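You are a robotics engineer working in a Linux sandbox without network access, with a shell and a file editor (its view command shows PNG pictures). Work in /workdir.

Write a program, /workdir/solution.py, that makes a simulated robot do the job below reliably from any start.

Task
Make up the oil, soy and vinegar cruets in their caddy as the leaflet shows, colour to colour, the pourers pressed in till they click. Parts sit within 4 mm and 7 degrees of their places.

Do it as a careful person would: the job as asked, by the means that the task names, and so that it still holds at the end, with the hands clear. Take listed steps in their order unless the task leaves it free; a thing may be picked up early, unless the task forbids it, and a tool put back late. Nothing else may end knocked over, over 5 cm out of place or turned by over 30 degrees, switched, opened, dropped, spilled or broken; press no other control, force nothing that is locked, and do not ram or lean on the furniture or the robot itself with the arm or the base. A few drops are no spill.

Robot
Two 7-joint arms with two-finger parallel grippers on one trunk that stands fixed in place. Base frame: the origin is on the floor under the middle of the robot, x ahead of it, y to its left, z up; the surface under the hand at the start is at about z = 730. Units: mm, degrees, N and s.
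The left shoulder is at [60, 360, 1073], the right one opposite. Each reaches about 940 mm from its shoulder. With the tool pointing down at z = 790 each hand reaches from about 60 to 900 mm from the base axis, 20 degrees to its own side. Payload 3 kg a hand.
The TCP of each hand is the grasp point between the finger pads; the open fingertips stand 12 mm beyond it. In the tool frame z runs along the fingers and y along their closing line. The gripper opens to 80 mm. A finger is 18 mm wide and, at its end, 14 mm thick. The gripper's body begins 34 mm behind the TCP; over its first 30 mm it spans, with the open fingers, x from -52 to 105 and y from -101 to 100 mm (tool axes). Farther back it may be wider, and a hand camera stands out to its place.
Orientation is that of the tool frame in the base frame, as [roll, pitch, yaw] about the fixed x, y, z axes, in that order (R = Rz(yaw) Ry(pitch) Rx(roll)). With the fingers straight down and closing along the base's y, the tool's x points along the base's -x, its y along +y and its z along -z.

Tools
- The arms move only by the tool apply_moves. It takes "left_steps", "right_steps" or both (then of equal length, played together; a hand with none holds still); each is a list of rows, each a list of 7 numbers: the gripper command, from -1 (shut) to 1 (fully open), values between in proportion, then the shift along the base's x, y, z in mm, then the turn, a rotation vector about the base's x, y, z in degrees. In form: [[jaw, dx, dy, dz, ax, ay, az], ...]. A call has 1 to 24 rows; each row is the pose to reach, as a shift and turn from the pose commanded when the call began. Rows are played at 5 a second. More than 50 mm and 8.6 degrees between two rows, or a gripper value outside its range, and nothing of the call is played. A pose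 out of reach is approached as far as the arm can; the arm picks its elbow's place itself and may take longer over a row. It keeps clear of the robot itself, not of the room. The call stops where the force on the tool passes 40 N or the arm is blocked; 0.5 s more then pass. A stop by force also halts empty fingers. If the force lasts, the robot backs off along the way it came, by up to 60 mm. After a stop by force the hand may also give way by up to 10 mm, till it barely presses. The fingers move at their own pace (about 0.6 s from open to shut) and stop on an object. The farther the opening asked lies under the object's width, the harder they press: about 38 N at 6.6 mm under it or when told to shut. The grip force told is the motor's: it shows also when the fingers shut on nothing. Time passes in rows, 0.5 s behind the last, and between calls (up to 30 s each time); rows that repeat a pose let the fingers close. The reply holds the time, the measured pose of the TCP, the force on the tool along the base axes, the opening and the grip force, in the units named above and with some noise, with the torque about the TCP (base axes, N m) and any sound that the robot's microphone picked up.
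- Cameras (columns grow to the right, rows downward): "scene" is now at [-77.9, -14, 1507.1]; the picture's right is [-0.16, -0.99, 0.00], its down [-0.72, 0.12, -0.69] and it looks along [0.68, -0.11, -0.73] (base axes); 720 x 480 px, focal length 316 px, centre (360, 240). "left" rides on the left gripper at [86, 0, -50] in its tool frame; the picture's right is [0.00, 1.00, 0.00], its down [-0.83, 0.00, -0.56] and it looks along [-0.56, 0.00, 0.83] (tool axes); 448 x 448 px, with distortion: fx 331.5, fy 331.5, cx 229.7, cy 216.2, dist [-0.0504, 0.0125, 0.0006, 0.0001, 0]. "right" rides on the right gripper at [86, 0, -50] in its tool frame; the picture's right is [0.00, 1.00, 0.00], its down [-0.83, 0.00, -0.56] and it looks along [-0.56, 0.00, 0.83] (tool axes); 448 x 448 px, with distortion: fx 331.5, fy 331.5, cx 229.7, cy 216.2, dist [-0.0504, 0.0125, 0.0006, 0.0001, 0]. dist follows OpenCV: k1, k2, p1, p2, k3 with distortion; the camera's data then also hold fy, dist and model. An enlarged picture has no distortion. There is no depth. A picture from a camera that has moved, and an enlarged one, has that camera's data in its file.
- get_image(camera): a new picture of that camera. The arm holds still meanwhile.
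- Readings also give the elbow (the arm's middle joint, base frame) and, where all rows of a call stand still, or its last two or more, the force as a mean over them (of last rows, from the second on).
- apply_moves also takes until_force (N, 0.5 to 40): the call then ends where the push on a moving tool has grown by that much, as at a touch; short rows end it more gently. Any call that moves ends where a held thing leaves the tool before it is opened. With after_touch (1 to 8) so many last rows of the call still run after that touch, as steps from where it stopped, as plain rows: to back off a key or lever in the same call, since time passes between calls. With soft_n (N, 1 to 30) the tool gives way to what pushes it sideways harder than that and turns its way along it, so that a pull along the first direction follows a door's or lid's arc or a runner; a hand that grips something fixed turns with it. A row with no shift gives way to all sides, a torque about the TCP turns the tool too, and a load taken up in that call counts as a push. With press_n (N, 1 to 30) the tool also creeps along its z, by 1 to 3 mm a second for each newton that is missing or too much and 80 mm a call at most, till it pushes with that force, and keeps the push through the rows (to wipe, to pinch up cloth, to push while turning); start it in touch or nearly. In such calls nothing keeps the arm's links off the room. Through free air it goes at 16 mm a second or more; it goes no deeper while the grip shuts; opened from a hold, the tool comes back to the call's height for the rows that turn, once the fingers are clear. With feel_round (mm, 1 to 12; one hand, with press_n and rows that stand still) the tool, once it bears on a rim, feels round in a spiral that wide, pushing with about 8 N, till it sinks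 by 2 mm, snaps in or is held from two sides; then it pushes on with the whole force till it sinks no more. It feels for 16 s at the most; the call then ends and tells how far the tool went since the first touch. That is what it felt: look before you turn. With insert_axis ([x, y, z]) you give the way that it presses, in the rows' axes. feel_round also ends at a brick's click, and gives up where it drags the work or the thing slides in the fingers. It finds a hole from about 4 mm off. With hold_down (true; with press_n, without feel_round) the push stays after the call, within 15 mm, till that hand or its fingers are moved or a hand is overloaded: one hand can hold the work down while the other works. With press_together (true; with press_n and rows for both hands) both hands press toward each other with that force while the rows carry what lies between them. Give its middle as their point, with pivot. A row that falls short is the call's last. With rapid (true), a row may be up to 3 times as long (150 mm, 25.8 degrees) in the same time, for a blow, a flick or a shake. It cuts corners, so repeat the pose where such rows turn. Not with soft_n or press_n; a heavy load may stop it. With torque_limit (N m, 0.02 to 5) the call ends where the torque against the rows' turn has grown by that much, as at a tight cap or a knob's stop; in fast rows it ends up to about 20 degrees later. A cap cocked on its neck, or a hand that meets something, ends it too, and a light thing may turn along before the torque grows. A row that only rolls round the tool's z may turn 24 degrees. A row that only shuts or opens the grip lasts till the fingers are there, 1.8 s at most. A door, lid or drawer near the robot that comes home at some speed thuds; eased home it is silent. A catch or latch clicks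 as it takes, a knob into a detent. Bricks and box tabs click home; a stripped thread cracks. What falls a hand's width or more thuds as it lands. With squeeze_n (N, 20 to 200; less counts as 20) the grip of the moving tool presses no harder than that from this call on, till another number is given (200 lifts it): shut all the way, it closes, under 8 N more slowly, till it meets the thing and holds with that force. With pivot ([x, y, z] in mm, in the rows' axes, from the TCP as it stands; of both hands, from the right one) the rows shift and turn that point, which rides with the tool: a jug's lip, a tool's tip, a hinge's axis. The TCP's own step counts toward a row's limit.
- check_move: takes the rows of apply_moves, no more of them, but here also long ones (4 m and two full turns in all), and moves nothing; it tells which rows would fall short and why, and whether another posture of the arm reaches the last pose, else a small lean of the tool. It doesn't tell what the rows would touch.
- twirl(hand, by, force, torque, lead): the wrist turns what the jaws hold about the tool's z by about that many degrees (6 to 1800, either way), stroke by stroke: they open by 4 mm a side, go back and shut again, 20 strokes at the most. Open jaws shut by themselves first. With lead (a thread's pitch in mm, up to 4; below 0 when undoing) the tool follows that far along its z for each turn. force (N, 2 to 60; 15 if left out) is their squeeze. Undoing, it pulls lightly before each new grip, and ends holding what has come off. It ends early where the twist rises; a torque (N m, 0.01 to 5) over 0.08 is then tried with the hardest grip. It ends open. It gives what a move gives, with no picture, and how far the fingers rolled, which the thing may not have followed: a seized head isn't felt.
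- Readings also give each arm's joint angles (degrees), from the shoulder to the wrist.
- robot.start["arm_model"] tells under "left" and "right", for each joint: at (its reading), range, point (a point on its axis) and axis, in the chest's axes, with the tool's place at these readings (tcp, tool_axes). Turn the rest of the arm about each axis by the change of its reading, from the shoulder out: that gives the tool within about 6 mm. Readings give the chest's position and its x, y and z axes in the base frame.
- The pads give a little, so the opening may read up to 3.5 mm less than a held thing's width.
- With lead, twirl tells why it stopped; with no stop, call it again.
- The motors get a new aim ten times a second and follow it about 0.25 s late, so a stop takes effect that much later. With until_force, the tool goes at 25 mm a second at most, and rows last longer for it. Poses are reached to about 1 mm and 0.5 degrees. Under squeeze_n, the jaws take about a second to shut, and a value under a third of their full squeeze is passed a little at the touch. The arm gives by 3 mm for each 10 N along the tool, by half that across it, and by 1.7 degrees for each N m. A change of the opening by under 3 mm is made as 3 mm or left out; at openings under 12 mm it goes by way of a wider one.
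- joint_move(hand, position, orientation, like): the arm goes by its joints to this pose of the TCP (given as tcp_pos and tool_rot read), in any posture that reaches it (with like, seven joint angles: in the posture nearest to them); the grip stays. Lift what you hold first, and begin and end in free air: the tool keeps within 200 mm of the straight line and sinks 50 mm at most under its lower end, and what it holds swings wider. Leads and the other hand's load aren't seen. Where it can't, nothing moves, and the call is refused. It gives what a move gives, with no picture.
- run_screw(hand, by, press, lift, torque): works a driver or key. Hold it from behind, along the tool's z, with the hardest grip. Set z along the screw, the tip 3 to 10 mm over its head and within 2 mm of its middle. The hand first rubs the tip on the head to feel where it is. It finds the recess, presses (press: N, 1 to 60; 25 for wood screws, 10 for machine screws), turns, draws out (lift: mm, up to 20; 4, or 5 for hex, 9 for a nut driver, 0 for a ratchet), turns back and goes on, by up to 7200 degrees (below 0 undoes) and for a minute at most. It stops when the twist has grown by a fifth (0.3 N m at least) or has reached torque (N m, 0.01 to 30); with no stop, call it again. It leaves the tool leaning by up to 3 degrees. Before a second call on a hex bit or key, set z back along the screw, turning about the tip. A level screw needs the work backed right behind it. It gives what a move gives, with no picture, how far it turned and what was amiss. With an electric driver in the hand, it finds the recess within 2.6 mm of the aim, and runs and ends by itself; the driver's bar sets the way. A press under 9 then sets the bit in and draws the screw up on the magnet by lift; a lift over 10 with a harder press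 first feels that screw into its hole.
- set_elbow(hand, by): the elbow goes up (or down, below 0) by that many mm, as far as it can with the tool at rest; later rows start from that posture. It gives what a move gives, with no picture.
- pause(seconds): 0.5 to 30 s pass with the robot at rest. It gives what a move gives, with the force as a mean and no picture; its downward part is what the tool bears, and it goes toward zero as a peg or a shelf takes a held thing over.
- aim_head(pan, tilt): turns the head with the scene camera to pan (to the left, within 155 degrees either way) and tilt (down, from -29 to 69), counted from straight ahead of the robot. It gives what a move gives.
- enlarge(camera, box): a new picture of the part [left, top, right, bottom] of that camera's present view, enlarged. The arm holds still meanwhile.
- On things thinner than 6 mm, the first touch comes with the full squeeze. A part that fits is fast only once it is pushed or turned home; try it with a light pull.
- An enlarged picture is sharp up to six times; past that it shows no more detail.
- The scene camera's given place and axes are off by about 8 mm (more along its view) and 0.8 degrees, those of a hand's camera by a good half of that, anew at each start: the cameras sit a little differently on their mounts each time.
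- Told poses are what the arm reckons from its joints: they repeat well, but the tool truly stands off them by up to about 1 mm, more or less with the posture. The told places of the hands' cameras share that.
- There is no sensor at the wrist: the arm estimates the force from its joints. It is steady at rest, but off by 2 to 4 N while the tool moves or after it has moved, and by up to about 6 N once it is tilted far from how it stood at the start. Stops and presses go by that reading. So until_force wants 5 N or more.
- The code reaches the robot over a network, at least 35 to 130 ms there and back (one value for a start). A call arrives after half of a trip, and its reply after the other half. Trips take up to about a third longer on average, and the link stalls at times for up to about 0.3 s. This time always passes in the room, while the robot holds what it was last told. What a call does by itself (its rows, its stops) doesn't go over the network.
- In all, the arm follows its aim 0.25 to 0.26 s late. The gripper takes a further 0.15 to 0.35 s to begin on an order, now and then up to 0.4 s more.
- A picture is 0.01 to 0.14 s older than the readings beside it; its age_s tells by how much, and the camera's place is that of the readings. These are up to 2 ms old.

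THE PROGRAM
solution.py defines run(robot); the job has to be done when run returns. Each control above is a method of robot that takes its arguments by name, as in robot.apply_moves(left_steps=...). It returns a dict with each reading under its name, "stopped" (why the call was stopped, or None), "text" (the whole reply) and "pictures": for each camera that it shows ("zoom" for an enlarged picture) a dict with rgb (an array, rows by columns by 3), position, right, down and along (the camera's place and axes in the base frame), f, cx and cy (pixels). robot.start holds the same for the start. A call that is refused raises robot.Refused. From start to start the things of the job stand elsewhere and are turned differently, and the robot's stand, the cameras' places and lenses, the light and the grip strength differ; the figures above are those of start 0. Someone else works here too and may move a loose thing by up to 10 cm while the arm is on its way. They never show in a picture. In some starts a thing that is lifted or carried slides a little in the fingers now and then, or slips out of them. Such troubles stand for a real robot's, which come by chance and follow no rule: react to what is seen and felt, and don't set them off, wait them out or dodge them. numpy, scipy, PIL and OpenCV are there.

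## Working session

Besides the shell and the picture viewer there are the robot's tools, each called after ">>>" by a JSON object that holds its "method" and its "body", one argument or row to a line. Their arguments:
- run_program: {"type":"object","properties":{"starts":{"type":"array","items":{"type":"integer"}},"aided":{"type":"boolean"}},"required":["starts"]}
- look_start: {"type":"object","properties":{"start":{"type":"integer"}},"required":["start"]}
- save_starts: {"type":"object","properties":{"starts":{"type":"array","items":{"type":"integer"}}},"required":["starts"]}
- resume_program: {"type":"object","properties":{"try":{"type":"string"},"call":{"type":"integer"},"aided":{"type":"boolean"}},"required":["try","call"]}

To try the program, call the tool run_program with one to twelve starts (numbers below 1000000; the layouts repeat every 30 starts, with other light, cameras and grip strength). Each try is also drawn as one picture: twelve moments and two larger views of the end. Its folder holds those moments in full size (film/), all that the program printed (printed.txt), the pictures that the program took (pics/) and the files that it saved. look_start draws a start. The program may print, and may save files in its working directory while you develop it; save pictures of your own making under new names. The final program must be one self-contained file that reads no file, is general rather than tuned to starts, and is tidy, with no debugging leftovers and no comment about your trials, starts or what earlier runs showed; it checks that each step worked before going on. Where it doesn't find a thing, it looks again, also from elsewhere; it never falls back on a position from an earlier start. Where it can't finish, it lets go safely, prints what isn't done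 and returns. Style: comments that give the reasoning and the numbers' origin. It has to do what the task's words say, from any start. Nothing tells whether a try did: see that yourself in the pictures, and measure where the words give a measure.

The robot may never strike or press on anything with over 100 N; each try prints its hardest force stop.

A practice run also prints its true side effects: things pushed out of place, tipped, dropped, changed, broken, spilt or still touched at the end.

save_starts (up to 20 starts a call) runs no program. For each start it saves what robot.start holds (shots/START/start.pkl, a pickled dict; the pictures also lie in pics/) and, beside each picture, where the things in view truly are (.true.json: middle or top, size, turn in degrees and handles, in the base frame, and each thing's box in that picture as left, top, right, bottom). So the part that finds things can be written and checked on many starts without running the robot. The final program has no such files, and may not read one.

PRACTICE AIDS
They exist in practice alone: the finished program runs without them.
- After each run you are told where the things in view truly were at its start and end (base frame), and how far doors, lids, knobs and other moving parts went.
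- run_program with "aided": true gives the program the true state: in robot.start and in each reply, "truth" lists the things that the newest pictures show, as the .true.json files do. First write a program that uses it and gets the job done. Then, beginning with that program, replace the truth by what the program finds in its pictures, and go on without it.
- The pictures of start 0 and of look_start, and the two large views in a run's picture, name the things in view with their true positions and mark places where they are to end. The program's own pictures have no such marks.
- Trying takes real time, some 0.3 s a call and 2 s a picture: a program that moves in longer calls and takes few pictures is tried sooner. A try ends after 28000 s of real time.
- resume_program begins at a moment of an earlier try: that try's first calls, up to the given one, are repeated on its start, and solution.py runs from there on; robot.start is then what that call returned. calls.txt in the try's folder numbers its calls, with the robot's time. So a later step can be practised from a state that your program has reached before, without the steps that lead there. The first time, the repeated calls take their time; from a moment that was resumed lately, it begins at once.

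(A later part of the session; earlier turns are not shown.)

```bash
cd /workdir && cat dev/src/a_shapes.py dev/src/b_view.py
```

```text
from collections import Counter, namedtuple
from functools import cache
from itertools import product

import cv2
import numpy as np
from scipy.spatial.transform import Rotation

UP = np.array([0.0, 0.0, 1.0])
DOWN = np.diag([-1.0, 1.0, -1.0])    # tool axes with the fingers down and the camera facing ahead
TABLE = 730.0                        # height of the table top
FAR = 30.0                           # wider gaps than this make no difference to a plan


def unit(v):
    return v / np.maximum(np.linalg.norm(v, axis=-1, keepdims=True), 1e-12)


def turn(vector):
    """Rotation matrix of a rotation vector in degrees."""
    return Rotation.from_rotvec(vector, degrees=True).as_matrix()


def turn_of(matrix):
    return Rotation.from_matrix(matrix).as_rotvec(degrees=True)


def heading(yaw):
    yaw = np.radians(yaw)
    return np.stack([np.cos(yaw), np.sin(yaw), 0 * yaw], -1)


def angle(a, b):
    return np.degrees(np.arccos(np.clip(np.sum(unit(a) * unit(b), -1), -1, 1)))


def grid(*ranges):
    return np.stack(np.meshgrid(*ranges, indexing='ij'), -1).reshape(-1, len(ranges))


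def span(half, step):
    return np.arange(-round(half / step), round(half / step) + 1) * float(step)


def across(axis):
    """Two unit vectors square to the axis and to each other."""
    a = unit(np.cross(axis, UP if abs(axis[2]) < 0.9 else [1.0, 0, 0]))
    return a, np.cross(axis, a)


# ---------------------------------------------------------------- the kit

CLEAR, GLASS, WHITE, STEEL, BLACK, COLOUR = range(6)    # paints, the most telling one last


class Shape:
    """A turned part, as corners (radius, height over its foot, paint of the next stretch)."""

    def __init__(self, name, *corners):
        self.name = name
        self.r, self.h, paint = np.array(corners, float).T
        self.paint = paint[:-1].astype(int)
        self.length, self.radius = self.h.max(), self.r.max()
        rise = np.diff(self.h)
        self.rise = np.where(abs(rise) < 1e-3, 1e-3, rise)    # a flat face is a very blunt cone
        self.slope = np.diff(self.r) / self.rise
        # A table of distances from the part, over height and radius, in cells of 0.25 mm out to 100 mm.
        empty = np.ones((int(4 * self.length) + 800, int(4 * self.radius) + 400), np.uint8)
        cv2.fillPoly(empty, [np.round(4 * np.c_[self.r, self.h + 100]).astype(np.int32)], 0)
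        self.distances = cv2.distanceTransform(empty, cv2.DIST_L2, cv2.DIST_MASK_PRECISE) / 4


# Outlines measured by fitting enlarged hand-camera pictures taken from many sides.
CRUET = Shape('cruet', (0, 0, GLASS), (23.5, 0, GLASS), (26, 2.5, GLASS), (26, 31.2, COLOUR), (26, 67.5, GLASS),
              (26, 74, GLASS), (13.2, 109, GLASS), (13.2, 116, GLASS), (17.5, 116, GLASS), (17.5, 119.5, GLASS),
              (13.2, 119.5, GLASS), (13.2, 140, GLASS), (0, 140, GLASS))
# The top 8 mm of its neck once more, for aiming: the end face of the glass shows as a dark ring.
MOUTH = Shape('mouth', (13.2, 0, GLASS), (13.2, 7.8, BLACK), (10.6, 7.8, GLASS), (10.6, 0, GLASS))
RING = Shape('ring', (14.1, 1.3, COLOUR), (15.4, 0, COLOUR), (19.8, 0, COLOUR), (20.45, 0.65, COLOUR),
             (20.45, 11.35, COLOUR), (19.8, 12, COLOUR), (15.4, 12, COLOUR), (14.1, 10.7, COLOUR), (14.1, 1.3, COLOUR))
POURER = Shape('pourer', (0, 0, BLACK), (7.2, 0, BLACK), (9.2, 2.8, BLACK), (9.2, 18, COLOUR), (15.7, 18, COLOUR),
               (16.35, 18.7, COLOUR), (16.35, 29.3, COLOUR), (15.7, 30, COLOUR), (4.4, 30, STEEL), (4.4, 62, STEEL),
               (2.8, 64, STEEL), (0, 64, STEEL))
CAP = Shape('cap', (0, 0, BLACK), (7.9, 0, BLACK), (8.47, 0.6, BLACK), (8.47, 28.9, BLACK), (6.4, 31, BLACK),
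            (0, 31, BLACK))
WELL = Shape('well', (33, 10, CLEAR), (33, 21.4, COLOUR), (33, 35, STEEL), (33, 38, STEEL), (31, 40, STEEL),
             (29.2, 40, STEEL), (26.7, 37.6, BLACK), (26.7, 14, BLACK), (0, 14, BLACK))
SLEEVE = Shape('sleeve', (15, 0, WHITE), (15, 19, WHITE), (10, 19, BLACK), (10, 0, BLACK), (0, 0, BLACK))
PEG = Shape('peg', (4, 0, WHITE), (4, 12, WHITE), (0, 12, WHITE))


class Thing:
    """A shape at a place: foot is the middle of its lower end, axis points to its upper end."""

    def __init__(self, shape, colour, foot, axis=UP):
        self.shape, self.colour = shape, colour
        self.foot, self.axis = np.array(foot, float), unit(np.array(axis, float))
        self.size = np.hypot(shape.radius, shape.length / 2)

    def __str__(self):
        return f'{self.colour} {self.shape.name}'

    def at(self, height):
        return self.foot + np.multiply.outer(height, self.axis)

    @property
    def middle(self):
        return self.at(self.shape.length / 2)

    @property
    def tilt(self):
        return angle(self.axis, UP)

    def moved(self, shift=0.0, rotation=np.eye(3)):
        return Thing(self.shape, self.colour, rotation @ self.foot + shift, rotation @ self.axis)

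    def distance(self, points):
        table, offsets = self.shape.distances, points - self.foot
        height = offsets @ self.axis
        radius = np.sqrt(np.maximum(np.einsum('...i,...i', offsets, offsets) - height ** 2, 0))
        return table[np.clip(4 * height + 400.5, 0, table.shape[0] - 1).astype(int),
                     np.minimum(4 * radius + 0.5, table.shape[1] - 1).astype(int)]

    def cast(self, eye, rays):
        """Distance along each unit ray to the first hit (inf for a miss) and the paint there."""
        s = self.shape
        height, climb = (eye - self.foot) @ self.axis, (rays @ self.axis)[:, None]
        out, drift = eye - self.foot - height * self.axis, rays - climb * self.axis
        radius, growth = s.r[:-1] + s.slope * (height - s.h[:-1]), s.slope * climb
        a = (drift ** 2).sum(1)[:, None] - growth ** 2 + 1e-12
        b = (drift @ out)[:, None] - radius * growth
        square = b * b - a * (out @ out - radius ** 2)
        root = np.sqrt(np.maximum(square, 0))
        best = np.full(a.shape, np.inf)
        for t in ((root - b) / a, (-root - b) / a):
            share = (height + t * climb - s.h[:-1]) / s.rise
            best = np.where((square > 0) & (share >= 0) & (share <= 1) & (t > 0) & (t < best), t, best)
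        far = best.min(1)
        return far, np.where(np.isfinite(far), s.paint[best.argmin(1)], CLEAR)

    def outline(self, eye, spacing):
        """Points where the eye sees two paints meet, with the direction across the sight line
        that leaves the more telling paint, that paint and the other one."""
        s = self.shape
        a, b = across(self.axis)
        points, tangents = [], []
        for r, h in set(zip(s.r, s.h)):
            count = int(2 * np.pi * r / spacing)
            phi = (np.arange(count)[:, None] + 0.5) * 2 * np.pi / max(count, 1)
            points.append(self.at(h) + r * (np.cos(phi) * a + np.sin(phi) * b))
            tangents.append(np.cos(phi) * b - np.sin(phi) * a)
        local = np.array([a, b, self.axis]) @ (eye - self.foot)
        for r, h, rise, slope in zip(s.r, s.h, s.rise, s.slope):    # the two grazing lines of each cone
            grazing = (r + slope * (local[2] - h)) / max(np.hypot(*local[:2]), 1e-6)
            count = int(abs(rise) / spacing)
            if count and abs(grazing) < 1:
                up = (np.arange(count) + 0.5) * rise / count
                for phi in np.arctan2(local[1], local[0]) + np.array([-1, 1]) * np.arccos(grazing):
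                    side = np.cos(phi) * a + np.sin(phi) * b
                    points.append(self.at(h + up) + np.outer(r + slope * up, side))
                    tangents.append(np.tile(self.axis + slope * side, (count, 1)))
        points = np.vstack(points)
        normals = unit(np.cross(points - eye, np.vstack(tangents)))
        reach = np.linalg.norm(points - eye, axis=1)
        far, paint = self.cast(eye, unit(np.vstack([points - 0.04 * normals, points + 0.04 * normals]) - eye))
        (near, beyond), (one, other) = far.reshape(2, -1), paint.reshape(2, -1)
        keep = (one != other) & (np.minimum(near, beyond) > reach - 3.0)
        normals = np.where((one > other)[:, None], normals, -normals)
        return points[keep], normals[keep], np.maximum(one, other)[keep], np.minimum(one, other)[keep]


# ---------------------------------------------------------------- pictures

def finger_boxes(width):
    """The fingers as boxes (lower and upper corner, tool frame), measured with the other hand's camera."""
    boxes = []
    for inner, outer, half, back, front in ((0, 15, 9, -8, 12), (6, 21, 10, -15, -6), (11, 26.5, 10.5, -36, -14)):
        boxes.append([[-half, width / 2 + inner, back], [half, width / 2 + outer, front]])
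        boxes.append([[-half, -width / 2 - outer, back], [half, -width / 2 - inner, front]])
    return np.array(boxes, float)


def camera_of(picture):
    axes = Rotation.from_matrix([picture[k] for k in ('right', 'down', 'along')]).as_matrix()
    return np.array(picture['position'], float), axes, picture['f'], np.array([picture['cx'], picture['cy']]) - 0.5


class Mount:
    """A hand camera as it is told to sit in the tool frame, and the shift and turn (in the camera's own
    axes) by which it is found to be off that."""

    def __init__(self, picture, tcp, tool):
        eye, axes, self.f, self.centre = camera_of(picture)
        self.eye, self.axes, self.size = (eye - tcp) @ tool, axes @ tool, np.array(picture['rgb'].shape[1::-1])
        self.shift, self.turn = np.zeros(3), np.zeros(3)
        self.gain = np.ones(3, np.float32)    # undoes the cast of the lamps and of the sensor


class View:
    """What a hand camera sees from a pose; with a picture, that picture freed of its distortion."""

    def __init__(self, mount, tcp, tool, width, held=None, picture=None):
        self.mount, self.tcp, self.tool, self.width = mount, tcp, tool, width
        self.held = [held] if held else []
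        if picture is None:
            self.told_eye, self.told_axes = tcp + tool @ mount.eye, mount.axes @ tool.T
            self.f, self.centre, self.size = mount.f, mount.centre, mount.size
            return
        self.told_eye, self.told_axes, self.f, self.centre = camera_of(picture)
        self.raw = np.ascontiguousarray(picture['rgb'], np.uint8)
        self.size = np.array(self.raw.shape[1::-1])
        if 'dist' in picture:
            lens = np.array([[self.f, 0, self.centre[0]], [0, picture['fy'], self.centre[1]], [0, 0, 1]])
            plain = lens.copy()
            plain[1, 1] = self.f
            maps = cv2.initUndistortRectifyMap(lens, np.array(picture['dist'], float), None, plain,
                                               self.raw.shape[1::-1], cv2.CV_32FC1)
            self.raw = cv2.remap(self.raw, *maps, cv2.INTER_CUBIC, borderMode=cv2.BORDER_REPLICATE)

    @property
    def rgb(self):
        return self.raw * self.mount.gain

    @property
    def eye(self):
        return self.told_eye + self.mount.shift @ self.told_axes

    @property
    def axes(self):
        return turn(self.mount.turn).T @ self.told_axes

    def project(self, points):
        local = (points - self.eye) @ self.axes.T
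        return self.centre + self.f * local[..., :2] / np.maximum(local[..., 2:], 1.0)

    def rays(self, pixels):
        flat = (pixels - self.centre) / self.f
        return unit(np.concatenate([flat, np.ones_like(flat[..., :1])], -1) @ self.axes)

    def on_level(self, pixels, z):
        rays = self.rays(pixels)
        return self.eye + rays * (z - self.eye[2]) / np.minimum(rays[..., 2:], -1e-3)

    def scale(self, point):
        """Millimetres a pixel, at the point."""
        return max((point - self.eye) @ self.axes[2], 1.0) / self.f

    def sample(self, image, pixels):
        shape = pixels.shape[:-1]
        flat = pixels.reshape(shape[0], -1, 2).astype(np.float32)
        values = cv2.remap(image, flat, None, cv2.INTER_LINEAR, borderMode=cv2.BORDER_REPLICATE)
        return values.reshape(shape + image.shape[2:])

    def shows(self, points, things=(), margin=2.0):
        """Which points are in the frame and hidden neither by the fingers nor by one of the things."""
        eye = self.eye
        pixels = self.project(points)
        seen = ((pixels > 3) & (pixels < self.size - 4)).all(1)
        reach = np.linalg.norm(points - eye, axis=1)
        rays = (points - eye) / reach[:, None]
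        start, slopes = (eye - self.tcp) @ self.tool, rays @ self.tool + 1e-9
        for low, high in finger_boxes(self.width):
            ends = (np.array([low - margin, high + margin]) - start)[:, None] / slopes
            enter, leave = ends.min(0).max(1), ends.max(0).min(1)
            seen &= (enter > leave) | (enter > reach)
        for thing in things:
            offset = thing.middle - eye
            if (np.linalg.norm(np.cross(rays, offset), axis=1) < thing.shape.radius + thing.shape.length / 2).any():
                seen &= thing.cast(eye, rays)[0] > reach - 1.0
        return seen


def tint(rgb, colour):
    """How far pixels lean to a paint, from log ratios, which shade and exposure leave alone.
    The kit's paints come to about 0.8; bamboo, grey and black to 0 or less, the amber glass to 0.15."""
    r, g, b = np.moveaxis(np.log(rgb + 10.0), -1, 0)
    if colour == 'red':
        return 1.2 * (r - g - 0.35)
    if colour == 'green':
        return 1.4 * np.minimum(g - r, g - b + 0.2)
    return 1.5 * (b - g)


def contrast(inner, outer, paint, other, colour):
    """0 to 1: how much the colours on the two sides of an edge look like the two paints."""
    darker = np.log((outer.max(-1) + 8.0) / (inner.max(-1) + 8.0))
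    paint, other = (p.reshape((-1,) + (1,) * (darker.ndim - 1)) for p in (paint, other))
    score = np.linalg.norm(outer - inner, axis=-1) / (0.25 * np.linalg.norm(outer + inner, axis=-1) / 2 + 8.0)
    score = np.where(paint == BLACK, (darker - 0.15) / 0.5, score)
    if colour != 'black':
        within, without = tint(inner, colour), tint(outer, colour)
        lean = np.minimum(within - without, within) / 0.35
        # Through the glass the label's far side shows dimmer, and the oil's glass is itself reddish.
        lean = np.where(other == GLASS, np.minimum(within / 0.35, np.maximum(lean, -darker / 0.4)), lean)
        score = np.where(paint == COLOUR, lean, score)
    return np.clip(score, 0, 1)


def find_edges(view, thing, reach, others=()):
    """Looks across the thing's outline, up to reach mm either way, for the picture's own edges.
    Gives the outline's points and normals, the offsets found (mm), their weights and the paints."""
    scale = view.scale(thing.middle)
    points, normals, paint, other = thing.outline(view.eye, max(thing.shape.radius / 12, 1.2 * scale))
    if len(points):
        keep = view.shows(points, others)
        points, normals, paint, other = points[keep], normals[keep], paint[keep], other[keep]
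    if not len(points):
        return points, normals, np.zeros(0), np.zeros(0), paint
    step = max(0.5 * scale, reach / 24)
    side = max(2, int(round(max(1.5 * scale, 0.4) / step)))    # the paints are read just past the blur
    count = int(np.ceil(reach / step))
    offsets = np.arange(-count - side, count + side + 1) * step
    along = np.cross(normals, unit(points - view.eye)) * max(0.6 * scale, 0.25)
    line = points[:, None] + offsets[:, None] * normals[:, None]
    image = cv2.GaussianBlur(view.rgb, (0, 0), max(0.5, 0.6 * step / scale))
    colours = sum(view.sample(image, view.project(line + k * along[:, None])) for k in (-1, 0, 1)) / 3
    fits = contrast(colours[:, :-2 * side], colours[:, 2 * side:], paint, other, thing.colour)
    sharp = np.linalg.norm(colours[:, 2:] - colours[:, :-2], axis=-1)[:, side - 1:colours.shape[1] - side - 1]
    offsets = offsets[side:-side]
    rows = np.arange(len(points))
    peak = np.pad((sharp[:, 1:-1] >= sharp[:, :-2]) & (sharp[:, 1:-1] >= sharp[:, 2:]), ((0, 0), (1, 1)))
    merit = peak * fits * sharp ** 0.3 * np.exp(-(offsets / reach) ** 2)
    best = np.clip(merit.argmax(1), 1, len(offsets) - 2)
    before, top, after = (sharp[rows, best + k] for k in (-1, 0, 1))
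    between = np.clip(0.5 * (after - before) / np.maximum(2 * top - before - after, 1e-6), -0.5, 0.5)
    return points, normals, offsets[best] + between * step, fits[rows, best] * peak[rows, best], paint


def closeness(thing, views, others=()):
    """0 to 1: how exactly the views' edges follow the thing's outline, to within about half a pixel."""
    marks = []
    for view in views:
        _, _, offsets, weights, _ = find_edges(view, thing, 2.0, others)
        marks += list(weights * np.exp(-(offsets / (0.2 + 0.5 * view.scale(thing.middle))) ** 2))
    return np.mean(marks) if marks else 0.0


TRUST = np.array([0, 0.3, 0.5, 0.3, 1.0, 1.0])    # by paint: glass and steel mirror their surroundings


def fit(things, views, reaches=(4, 2, 1), others=(), priors=None, mount=None, slack=0.3):
    """Moves the things, and the camera's mount if given, till their outlines lie on the views' edges.
    priors holds, for each thing, rows (direction, lever, target, sigma) that draw its point at height
    lever to target along direction. Each view may slide by about slack mm, as told poses do.
    Gives for each thing the share of its outline that was found."""
    first_view = 6 * len(things) + 6
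    slides = np.zeros((len(views), 3))
    total = first_view + slides.size
    for reach in np.repeat(reaches, 2):
        blocks = []
        for v, view in enumerate(views):
            for t, thing in enumerate(things):
                hiding = [*others, *things[:t], *things[t + 1:], *view.held]
                scale = view.scale(thing.middle)
                points, normals, offsets, weights, paint = find_edges(
                    view, thing.moved(slides[v]), max(reach, 1.5 * scale), hiding)
                rows = np.zeros((len(points), total))
                rows[:, 6 * t:6 * t + 6] = np.hstack([normals, np.cross(points - thing.middle, normals)])
                rows[:, first_view + 3 * v:first_view + 3 * v + 3] = normals
                if view.mount is mount:
                    rows[:, first_view - 6:first_view] = -np.hstack(
                        [normals @ view.axes.T, np.cross(points - view.eye, normals) @ view.axes.T])
                sigma = np.full(len(points), 0.25 + 0.6 * scale)
                blocks.append((rows, offsets, weights, TRUST[paint], sigma, np.full(len(points), t)))
        rows, offsets, weights, trust, sigma, owner = (np.concatenate(part) for part in zip(*blocks))
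        # Light damping keeps what the outlines leave open; a mount is off by some 4 mm and 0.4 degrees.
        damping = np.r_[np.tile([0.02] * 3 + [12.0] * 3, len(things)), [1 / 4 ** 2] * 3, [np.radians(0.4) ** -2] * 3,
                        np.full(slides.size, slack ** -2)]
        matrix, vector = np.diag(damping), np.zeros(total)
        vector[first_view:] = -damping[first_view:] * slides.ravel()
        if mount:
            vector[first_view - 6:first_view] = -damping[first_view - 6:first_view] * np.r_[
                mount.shift, np.radians(mount.turn)]
        for t, thing in enumerate(things):
            for direction, lever, target, spread in (priors[t] if priors else ()):
                row = np.zeros(total)
                row[6 * t:6 * t + 6] = np.r_[direction, np.cross(thing.at(lever) - thing.middle, direction)]
                matrix += np.outer(row, row) / spread ** 2
                vector += row * (target - thing.at(lever) @ direction) / spread ** 2
        change = np.zeros(total)
        for share in (1.0, 0.5, 0.3, 0.2):
            agree = 1 / (1 + ((offsets - rows @ change) / np.maximum(share * reach, 0.8 * sigma)) ** 2) ** 2
            weighted = rows.T * (weights * trust * agree / sigma ** 2)
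            change = np.linalg.solve(matrix + weighted @ rows, vector + weighted @ offsets)
        for t, thing in enumerate(things):
            middle = thing.middle + change[6 * t:6 * t + 3]
            thing.axis = turn(np.degrees(change[6 * t + 3:6 * t + 6])) @ thing.axis
            thing.foot = middle - thing.axis * thing.shape.length / 2
        slides += change[first_view:].reshape(-1, 3)
        if mount:
            mount.shift = mount.shift + change[first_view - 6:first_view - 3]
            mount.turn = mount.turn + np.degrees(change[first_view - 3:first_view])
    found = weights * trust * (abs(offsets - rows @ change) < 1.5 * sigma)
    return [found[owner == t].sum() / max(trust[owner == t].sum(), 15.0) for t in range(len(things))]
```

```bash
cd /workdir && cat dev/src/c_find.py dev/src/d_body.py
```

```text
# ---------------------------------------------------------------- finding things

COLOURS = ('red', 'green', 'blue')
BOARD_TOP = TABLE + 12
BOARD_HALF = np.array([170.0, 400.0])
# For each shape: the height of its painted band, the least and most area (mm2) that it shows,
# and how far the middle of that patch may lie from the band's own.
MARKS = {CRUET: (49.3, 250, 6000, 27), RING: (6, 150, 2600, 10), POURER: (24, 100, 2000, 8), CAP: (15.5, 90, 1500, 10),
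         WELL: (28, 60, 2500, 40)}


def rest_poses(shape):
    """The ways a shape comes to rest: its axis, and the height of its band over what it lies on."""
    poses = [(UP, MARKS[shape][0])]
    if shape in (CRUET, POURER, CAP):
        poses += [(heading(yaw), shape.radius) for yaw in range(0, 360 if shape is POURER else 180, 15)]
    if shape is POURER:    # tipped onto its stopper
        poses += [(unit(heading(yaw) + 0.47 * UP), 17.5) for yaw in range(0, 360, 30)]
    if shape is RING:      # half off the board
        poses += [(unit(UP + 0.5 * heading(yaw)), 14) for yaw in range(0, 360, 90)]
    return poses


def patches(view, colour):
    """Middles and pixel counts of the picture's patches of a colour."""
    rgb = cv2.GaussianBlur(view.rgb, (0, 0), 0.8)
    if colour == 'black':
        # Dark against the surroundings: a closing of about 45 mm wipes a cap out, and leaves shadows.
        size = int(45 * view.f / max(view.eye[2] - TABLE, 100)) | 1
        light = rgb.max(-1) + 8
        mask = light < 0.55 * cv2.morphologyEx(light, cv2.MORPH_CLOSE, np.ones((size, size), np.uint8))
        mask &= np.max([tint(rgb, c) for c in COLOURS], 0) < 0.35
        mask = cv2.morphologyEx(mask.astype(np.uint8), cv2.MORPH_OPEN, np.ones((size // 8 | 1,) * 2, np.uint8))
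    else:
        mask = cv2.morphologyEx((tint(rgb, colour) > 0.3).astype(np.uint8), cv2.MORPH_CLOSE, np.ones((3, 3), np.uint8))
    _, _, stats, middles = cv2.connectedComponentsWithStats(mask)
    return zip(middles[1:], stats[1:, cv2.CC_STAT_AREA])


def match(thing, views, shifts, others=()):
    """For each shift of the thing, 0 to 1: how well the painted edges of its outline meet the views.
    One view alone gives two thirds at most, so that agreement between views wins.
    Also gives how many whole views of it there were."""
    total, weight = np.zeros(len(shifts)), 0.0
    for view in views:
        if (abs(view.project(thing.middle) - view.size / 2) > 0.6 * view.size).any():
            continue
        if thing.shape is CRUET and abs(unit(thing.middle - view.eye) @ thing.axis) > 0.9:
            continue    # seen end on, the label mirrors its surroundings and shows no colour
        points, normals, paint, other = thing.outline(view.eye, thing.shape.radius / 5)
        painted = paint >= BLACK
        if painted.sum() < 8:
            continue
        keep = painted & view.shows(points, [*others, *view.held])
        if keep.sum() < 0.3 * painted.sum():
            continue
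        moves = view.project(thing.middle + shifts) - view.project(thing.middle)
        image = view.rgb
        side = max(1.7 * view.scale(thing.middle), 3.0 if thing.shape is CRUET else 1.8) * normals[keep]
        inner, outer = (view.sample(image, view.project(points[keep] + k * side)[:, None] + moves) for k in (-1, 1))
        total += contrast(inner, outer, paint[keep], other[keep], thing.colour).sum(0) / painted.sum()
        weight += keep.sum() / painted.sum()
    return total / (weight + 0.5), weight


def search(shape, colour, views, known, allowed, levels=(TABLE, BOARD_TOP)):
    """Places where the views show such a thing, as (score, thing), the best first.
    Patches that a known thing explains are passed over, and so are places that allowed() rejects."""
    band, least, most, play = MARKS[shape]
    near = grid(span(play, max(2, play / 10)), span(play, max(2, play / 10)), [0])
    close = grid(span(6, 2), span(6, 2), span(4, 4))
    found = []
    for view in views:
        for pixel, count in patches(view, colour):
            spot, ray = view.on_level(pixel, BOARD_TOP + 12), view.rays(pixel[None])
            if not (least < count * view.scale(spot) ** 2 < most and view.shows(spot[None])[0]):
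                continue
            if any(t.cast(view.eye, ray)[1][0] == (BLACK if colour == 'black' else COLOUR) and
                   colour in ('black', t.colour) for t in known):
                continue
            if any(score > 0.5 and np.linalg.norm(np.cross(t.at(band) - view.eye, ray[0])) < play + 2
                   for score, t in found):
                continue
            poses = []
            for axis, height in rest_poses(shape):
                spot = view.on_level(pixel, np.mean(levels) + height)
                if allowed(spot):
                    thing = Thing(shape, colour, spot - band * axis, axis)
                    scores = match(thing, [view], near)[0]
                    poses.append((scores.max() + 0.05 * (axis is UP), height, thing.moved(near[scores.argmax()])))
            options = []
            for score, height, thing in sorted(poses, key=lambda pose: -pose[0])[:3]:
                sight = thing.at(band) - view.eye
                for level in levels if score > 0.2 else ():
                    option = thing.moved(sight * (level + height - thing.at(band)[2]) / sight[2])
                    scores = match(option, views, close, known)[0]
                    options.append((scores.max(), option.moved(close[scores.argmax()])))
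            if options:
                found.append(max(options, key=lambda option: option[0]))
    best = []
    for score, thing in sorted(found, key=lambda option: -option[0]):
        if all(np.linalg.norm(thing.at(band) - t.at(band)) > 1.7 * shape.radius for _, t in best):
            best.append((score, thing))
    return best


def flipped(thing):
    """The same thing end for end, about its painted band."""
    band = MARKS[thing.shape][0]
    return Thing(thing.shape, thing.colour, thing.at(2 * band), -thing.axis)


def groove(cap, views):
    """How dark a line runs round the cap 5.6 mm from its closed end. Seen from the side, the groove there
    dips the log of the brightness by 0.3 or more; the plain wall varies by 0.05."""
    dips = [0.0]
    for view in views:
        toward = np.cross(np.cross(cap.axis, view.eye - cap.middle), cap.axis)
        wall = cap.at(25.4 + span(3.5, 0.25))[:, None] + CAP.radius * turn(np.outer(span(50, 5), cap.axis)) @ unit(toward)
        light = np.log(view.sample(view.rgb.mean(-1), view.project(wall)) + 4).mean(1)
        dips.append((np.minimum(light[:-8], light[8:]) - light[4:-4]).max())
    return max(dips)


def best_layout(score, views, start, stages):
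    """Coarse-to-fine search for the (x, y, yaw) of a flat layout; stages are (half ranges, steps)."""
    best = np.array(start, float)
    for halves, steps in stages:
        trials = best + grid(*map(span, halves, steps))
        ahead, left = heading(trials[:, 2])[:, None], heading(trials[:, 2] + 90)[:, None]

        def place(local):
            return trials[:, None] * [1, 1, 0] + local[:, :1] * ahead + local[:, 1:2] * left + local[:, 2:] * UP

        best = trials[sum(score(view, place) for view in views).argmax()]
    return best


def read(view, image, points):
    """The image's values at points, and whether these lie in the frame and clear of the fingers."""
    pixels = view.project(points)
    seen = ((pixels > 0) & (pixels < view.size - 1)).all(-1)
    seen &= (pixels[..., 1] < 0.68 * view.size[1]) | (abs(pixels[..., 0] / view.size[0] - 0.5) < 0.23)
    return view.sample(image, pixels), seen


def balance(mount, views):
    """Sets the camera's gains so that the bare table before the board, which is grey, looks it."""
    strip = grid(np.arange(390, 471, 20), span(300, 20), [TABLE])[None]
    samples = [read(view, view.raw, strip) for view in views if view.mount is mount]
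    grey = np.median(np.vstack([values[seen] for values, seen in samples]), axis=0)
    mount.gain = np.float32(grey.mean() / grey)


def find_board(views, guess):
    """The board's (x, y, yaw): its outline is where yellow bamboo gives way to the grey table."""
    rim = np.array([[x, y, BOARD_TOP] for x in (-170, 170) for y in span(380, 40)] +
                   [[x, y, BOARD_TOP] for x in span(150, 20) for y in (-400, 400)], float)
    outward = np.c_[np.sign(rim[:, :2]) * (abs(rim[:, :2]) == BOARD_HALF), np.zeros(len(rim))]

    def score(view, place):
        yellow = cv2.GaussianBlur(np.log((view.rgb[..., 1] + 10.0) / (view.rgb[..., 2] + 10.0)), (0, 0), 1.0)
        yellow = yellow.astype(np.float32)
        shown = (((view.eye - guess * [1, 1, 0] - rim) * outward).sum(1) > 0)[:, None]    # its sides are bamboo too
        edge, total = rim - shown * (BOARD_TOP - TABLE) * UP, 0
        for gap in (2.5, 12):    # the wide gap draws the coarse search in, the narrow one sets the edge
            (inner, seen), (outer, also) = (read(view, yellow, place(edge + k * gap * outward)) for k in (-1, 1))
            total = total + (np.clip(inner - outer, -0.3, 0.3) * seen * also).sum(1)
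        return total

    return best_layout(score, views, guess, [((100, 100, 6), (10, 10, 1.5)), ((10, 10, 1.2), (2, 2, 0.3)),
                                             ((1.5, 1.5, 0.2), (0.5, 0.5, 0.1))])


LEAFLET_LEAN = np.array([np.sin(np.radians(28)), 0, np.cos(np.radians(28))])    # up its face


def find_leaflet(views, board):
    """The (x, y, yaw) of the leaflet's lower edge, from its three large cruets and its view from above."""
    marks = {}    # measured on its face: to the left of the middle, and up from the table
    for colour, left, up, disc in zip(COLOURS, (64, 24, -15), (83, 77, 72), (-81, -125, -171)):
        spots = np.vstack([grid([left - 4, left + 4], up + np.array([-20, -7, 7, 28])), [disc, 68] + grid([-5, 5], [-5, 5])])
        marks[colour] = TABLE * UP + spots[:, :1] * [0, 1, 0] + spots[:, 1:] * LEAFLET_LEAN

    def score(view, place):
        rgb = cv2.GaussianBlur(view.rgb, (0, 0), 2.0)
        return sum(np.multiply(*read(view, np.clip(tint(rgb, colour), 0, 0.5), place(points))).sum(1)
                   for colour, points in marks.items())

    behind = np.r_[board[:2] + (BOARD_HALF[0] + 40) * heading(board[2])[:2], board[2]]
    return best_layout(score, views, behind, [((60, 560, 10), (10, 10, 5)), ((10, 10, 4), (2, 2, 1))])


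# ---------------------------------------------------------------- the robot's body
# A pose is six numbers: the TCP, the fingers' swing from straight down (a level rotation vector)
# and the yaw under that swing. The yaw is not wrapped, so a straight line between two poses
# never winds the wrist through its stop.

def tool_of(pose):
    return turn(pose[..., 3:] * [1, 1, 0]) @ turn(pose[..., 3:] * UP) @ DOWN


def pose_of(tcp, tool, near_yaw):
    fingers = tool[..., 2]
    swing = unit(np.cross(-UP, fingers)) * angle(-UP, fingers)[..., None]
    flat = turn(-swing) @ tool
    yaw = np.degrees(np.arctan2(-flat[..., 1, 0], -flat[..., 0, 0]))
    return np.concatenate([tcp, swing + np.multiply.outer((yaw - near_yaw + 180) % 360 - 180 + near_yaw, UP)], -1)


def tilt_of(pose):
    return np.linalg.norm(pose[..., 3:5], axis=-1)


def shifted(pose, shift):
    return pose + np.r_[shift, 0, 0, 0]


def line(poses, step, turn_step):
    """The way through the poses, cut into steps; the first pose is left out."""
    legs = []
    for a, b in zip(poses, poses[1:]):
        count = max(np.linalg.norm(b[:3] - a[:3]) / step, (tilt_of(b - a) + abs(b[5] - a[5])) / turn_step, 1)
        legs.append(np.linspace(a, b, int(np.ceil(count)) + 1)[1:])
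    return np.vstack(legs)


# The forearm ends in a drum, 110 mm thick, that stands out by 130 mm toward the robot's middle (as the head's
# camera shows it). Balls that cover it: from the wrist's centre back, inward and across, and their radius.
BULGE = np.array([(0, 35, 0, 58), (0, 68, 0, 58), (50, 75, 0, 55), (100, 65, 0, 55),
                  *((x, 102, y, 27) for x, y, _ in 30 * heading(np.arange(0, 360, 30)))])


class Arm:
    """The arm's kinematics. Like the robot, it follows the tool with the least motion of its joints."""

    def __init__(self, side, start):
        model, origin, chest = start['arm_model'][side], start['chest position'], np.array(start['chest axes'])
        self.zero, self.limits = np.array(model['at']), np.array(model['range'])
        self.points, self.axes = model['point'] @ chest + origin, model['axis'] @ chest
        self.tcp, self.tool = model['tcp'] @ chest + origin, (model['tool_axes'] @ chest).T
        self.shoulder = self.points[0]
        self.side = np.sign(self.shoulder[1])

    def bearing(self, point):
        return np.degrees(np.arctan2(point[..., 1] - self.shoulder[1], point[..., 0] - self.shoulder[0]))

    def pose(self, tcp, tool):
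        """The pose, with the yaw that lies in the last joint's range (its middle is 45 degrees off)."""
        return pose_of(tcp, tool, self.bearing(tcp) - 45 * self.side)

    def within(self, poses):
        """Whether the wrist's centre, 207 mm behind the TCP and 88 mm off the tool's axis, is within 706 mm
        of the shoulder; the arm at full stretch has 719."""
        fingers = tool_of(poses)[:, :, 2]
        out = poses[:, :3] - 207 * fingers - self.shoulder
        return np.hypot(np.linalg.norm(np.cross(out, fingers), axis=1) - 88, (out * fingers).sum(1)) < 706

    def raised(self, pose, level):
        """Two corners of a way up to that level: straight up as far as the arm reaches, then drawn in."""
        rise = max(level - pose[2], 0)
        upright = pose + np.outer(np.linspace(rise, 0, 40), np.r_[UP, 0, 0, 0])
        inward = shifted(pose, rise * UP) - np.outer(np.arange(0, 200, 5), np.r_[heading(self.bearing(pose)), 0, 0, 0])
        return [upright[np.r_[self.within(upright)[:-1], True].argmax()], inward[self.within(inward).argmax()]]

    def chain(self, joints):
        """For each posture: the joints' points and axes, the TCP and the tool's axes."""
        rotation, shift = np.tile(np.eye(3), (len(joints), 1, 1)), np.zeros((len(joints), 3))
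        points, axes = [], []
        for point, axis, change in zip(self.points, self.axes, (joints - self.zero).T):
            points.append(rotation @ point + shift)
            axes.append(rotation @ axis)
            rotation = rotation @ turn(np.outer(change, axis))
            shift = points[-1] - rotation @ point
        return np.stack(points, 1), np.stack(axes, 1), rotation @ self.tcp + shift, rotation @ self.tool

    def follow(self, joints, ways):
        """Runs the ways (steps by ways by 6) from a posture. Gives the postures along them and how many
        degrees each way leaves to the nearest joint stop (below 0 where it is out of reach)."""
        joints, postures = np.tile(joints, (ways.shape[1], 1)), []
        for poses in [*ways, ways[-1], ways[-1], ways[-1]]:
            points, axes, tcp, tool = self.chain(joints)
            # Lengths count in units of 300 mm, which makes them comparable to radians.
            miss = np.c_[(poses[:, :3] - tcp) / 300, np.radians(turn_of(tool_of(poses) @ tool.transpose(0, 2, 1)))]
            jacobian = np.concatenate([np.cross(axes, tcp[:, None] - points) / 300, axes], 2)
            square = jacobian.transpose(0, 2, 1) @ jacobian + 0.002 * np.eye(6)
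            joints = joints + np.degrees(jacobian @ np.linalg.solve(square, miss[..., None]))[..., 0]
            postures.append(joints)
        postures = np.array(postures[:len(ways) - 1] + postures[-1:])
        low, high = self.limits.T.copy()
        low[3] = 27    # the arm's full stretch; unlike the other joints, the elbow's bend is foreseen well
        spare = np.minimum((postures - low) * [1, 1, 1, 2, 1, 1, 1], high - postures).min((0, 2))
        return postures, np.where(np.linalg.norm(miss, axis=1) < 0.004, spare, -99)

    def balls(self, joints):
        """Centres and radii of balls that cover the forearm and the wrist, for each posture."""
        points, axes, tcp, tool = self.chain(joints)
        forearm = np.linspace(points[:, 3], points[:, 5], 9, axis=1)
        wrist = tcp[:, None] - np.array([150, 175, 200, 225, 255])[:, None] * tool[:, None, :, 2]
        frame = self.side * np.stack([axes[:, 4], -axes[:, 5], np.cross(axes[:, 4], axes[:, 5])], 1)
        bulge = points[:, 5:6] + BULGE[:, :3] @ frame
        return np.concatenate([forearm, wrist, bulge], 1), np.r_[np.full(9, 66.0), np.full(5, 50.0), BULGE[:, 3]]


def skin(low, high, spacing):
    points = grid(*(np.linspace(a, b, int(np.ceil((b - a) / spacing)) + 1) for a, b in zip(low, high)))
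    return points[((points == low) | (points == high)).any(1)]


# The gripper's body with the wrist's bulge, the box on one side of it, the camera and its stalk on the
# other, and the flange; measured with the other hand's camera, in the tool frame.
HAND_SKIN = np.vstack([skin((-21, -103, -62), (21, 103, -34), 8), skin((-21, -103, -142), (21, 103, -62), 20),
                       skin((-52, -17, -84), (-21, 17, -46), 9), skin((74, -14, -86), (97, 14, -51), 9),
                       skin((97, -14, -86), (110, 14, -62), 9), skin((21, -8, -102), (74, 8, -70), 16),
                       skin((-45, -36, -140), (45, 36, -110), 18)])


@cache
def hand_points(shut, opened):
    """Points on the hand, with its fingers anywhere between two openings."""
    boxes = np.stack([finger_boxes(shut), finger_boxes(opened)])
    return np.vstack([HAND_SKIN, *(skin(low, high, 5) for low, high in zip(boxes.min(0)[:, 0], boxes.max(0)[:, 1]))])


class Block:
    """A box in the room, given by two opposite corners in a frame at origin with these axes (rows)."""

    def __init__(self, origin, axes, low, high):
        self.axes, self.half = np.array(axes), (np.array(high) - low) / 2
        self.middle, self.size = origin + (low + self.half) @ self.axes, np.linalg.norm(self.half)

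    def distance(self, points):
        offsets = points - self.middle
        out = np.array([abs(offsets @ axis) - half for axis, half in zip(self.axes, self.half)])
        return np.linalg.norm(np.maximum(out, 0), axis=0) + np.minimum(out.max(0), 0)


def gaps(points, radii, solids):
    """For each set of balls (sets by balls by 3), its gap to each solid; at most FAR."""
    result = np.full((len(points), len(solids)), FAR)
    columns = points.transpose(0, 2, 1).copy()
    low, high = columns.min(2) - np.max(radii), columns.max(2) + np.max(radii)
    for s, solid in enumerate(solids):
        near = np.linalg.norm(np.clip(solid.middle, low, high) - solid.middle, axis=1) < solid.size + FAR
        if near.any():
            result[near, s] = np.minimum((solid.distance(points[near]) - radii).min(1), FAR)
    return result


def hand_gaps(arm, poses, postures, shut, opened, solids):
    """For each pose, the gap between the robot and each solid."""
    points = poses[:, None, :3] + hand_points(shut, opened) @ tool_of(poses).transpose(0, 2, 1)
    return np.minimum(gaps(points, 0.0, solids), gaps(*arm.balls(postures), solids))
```

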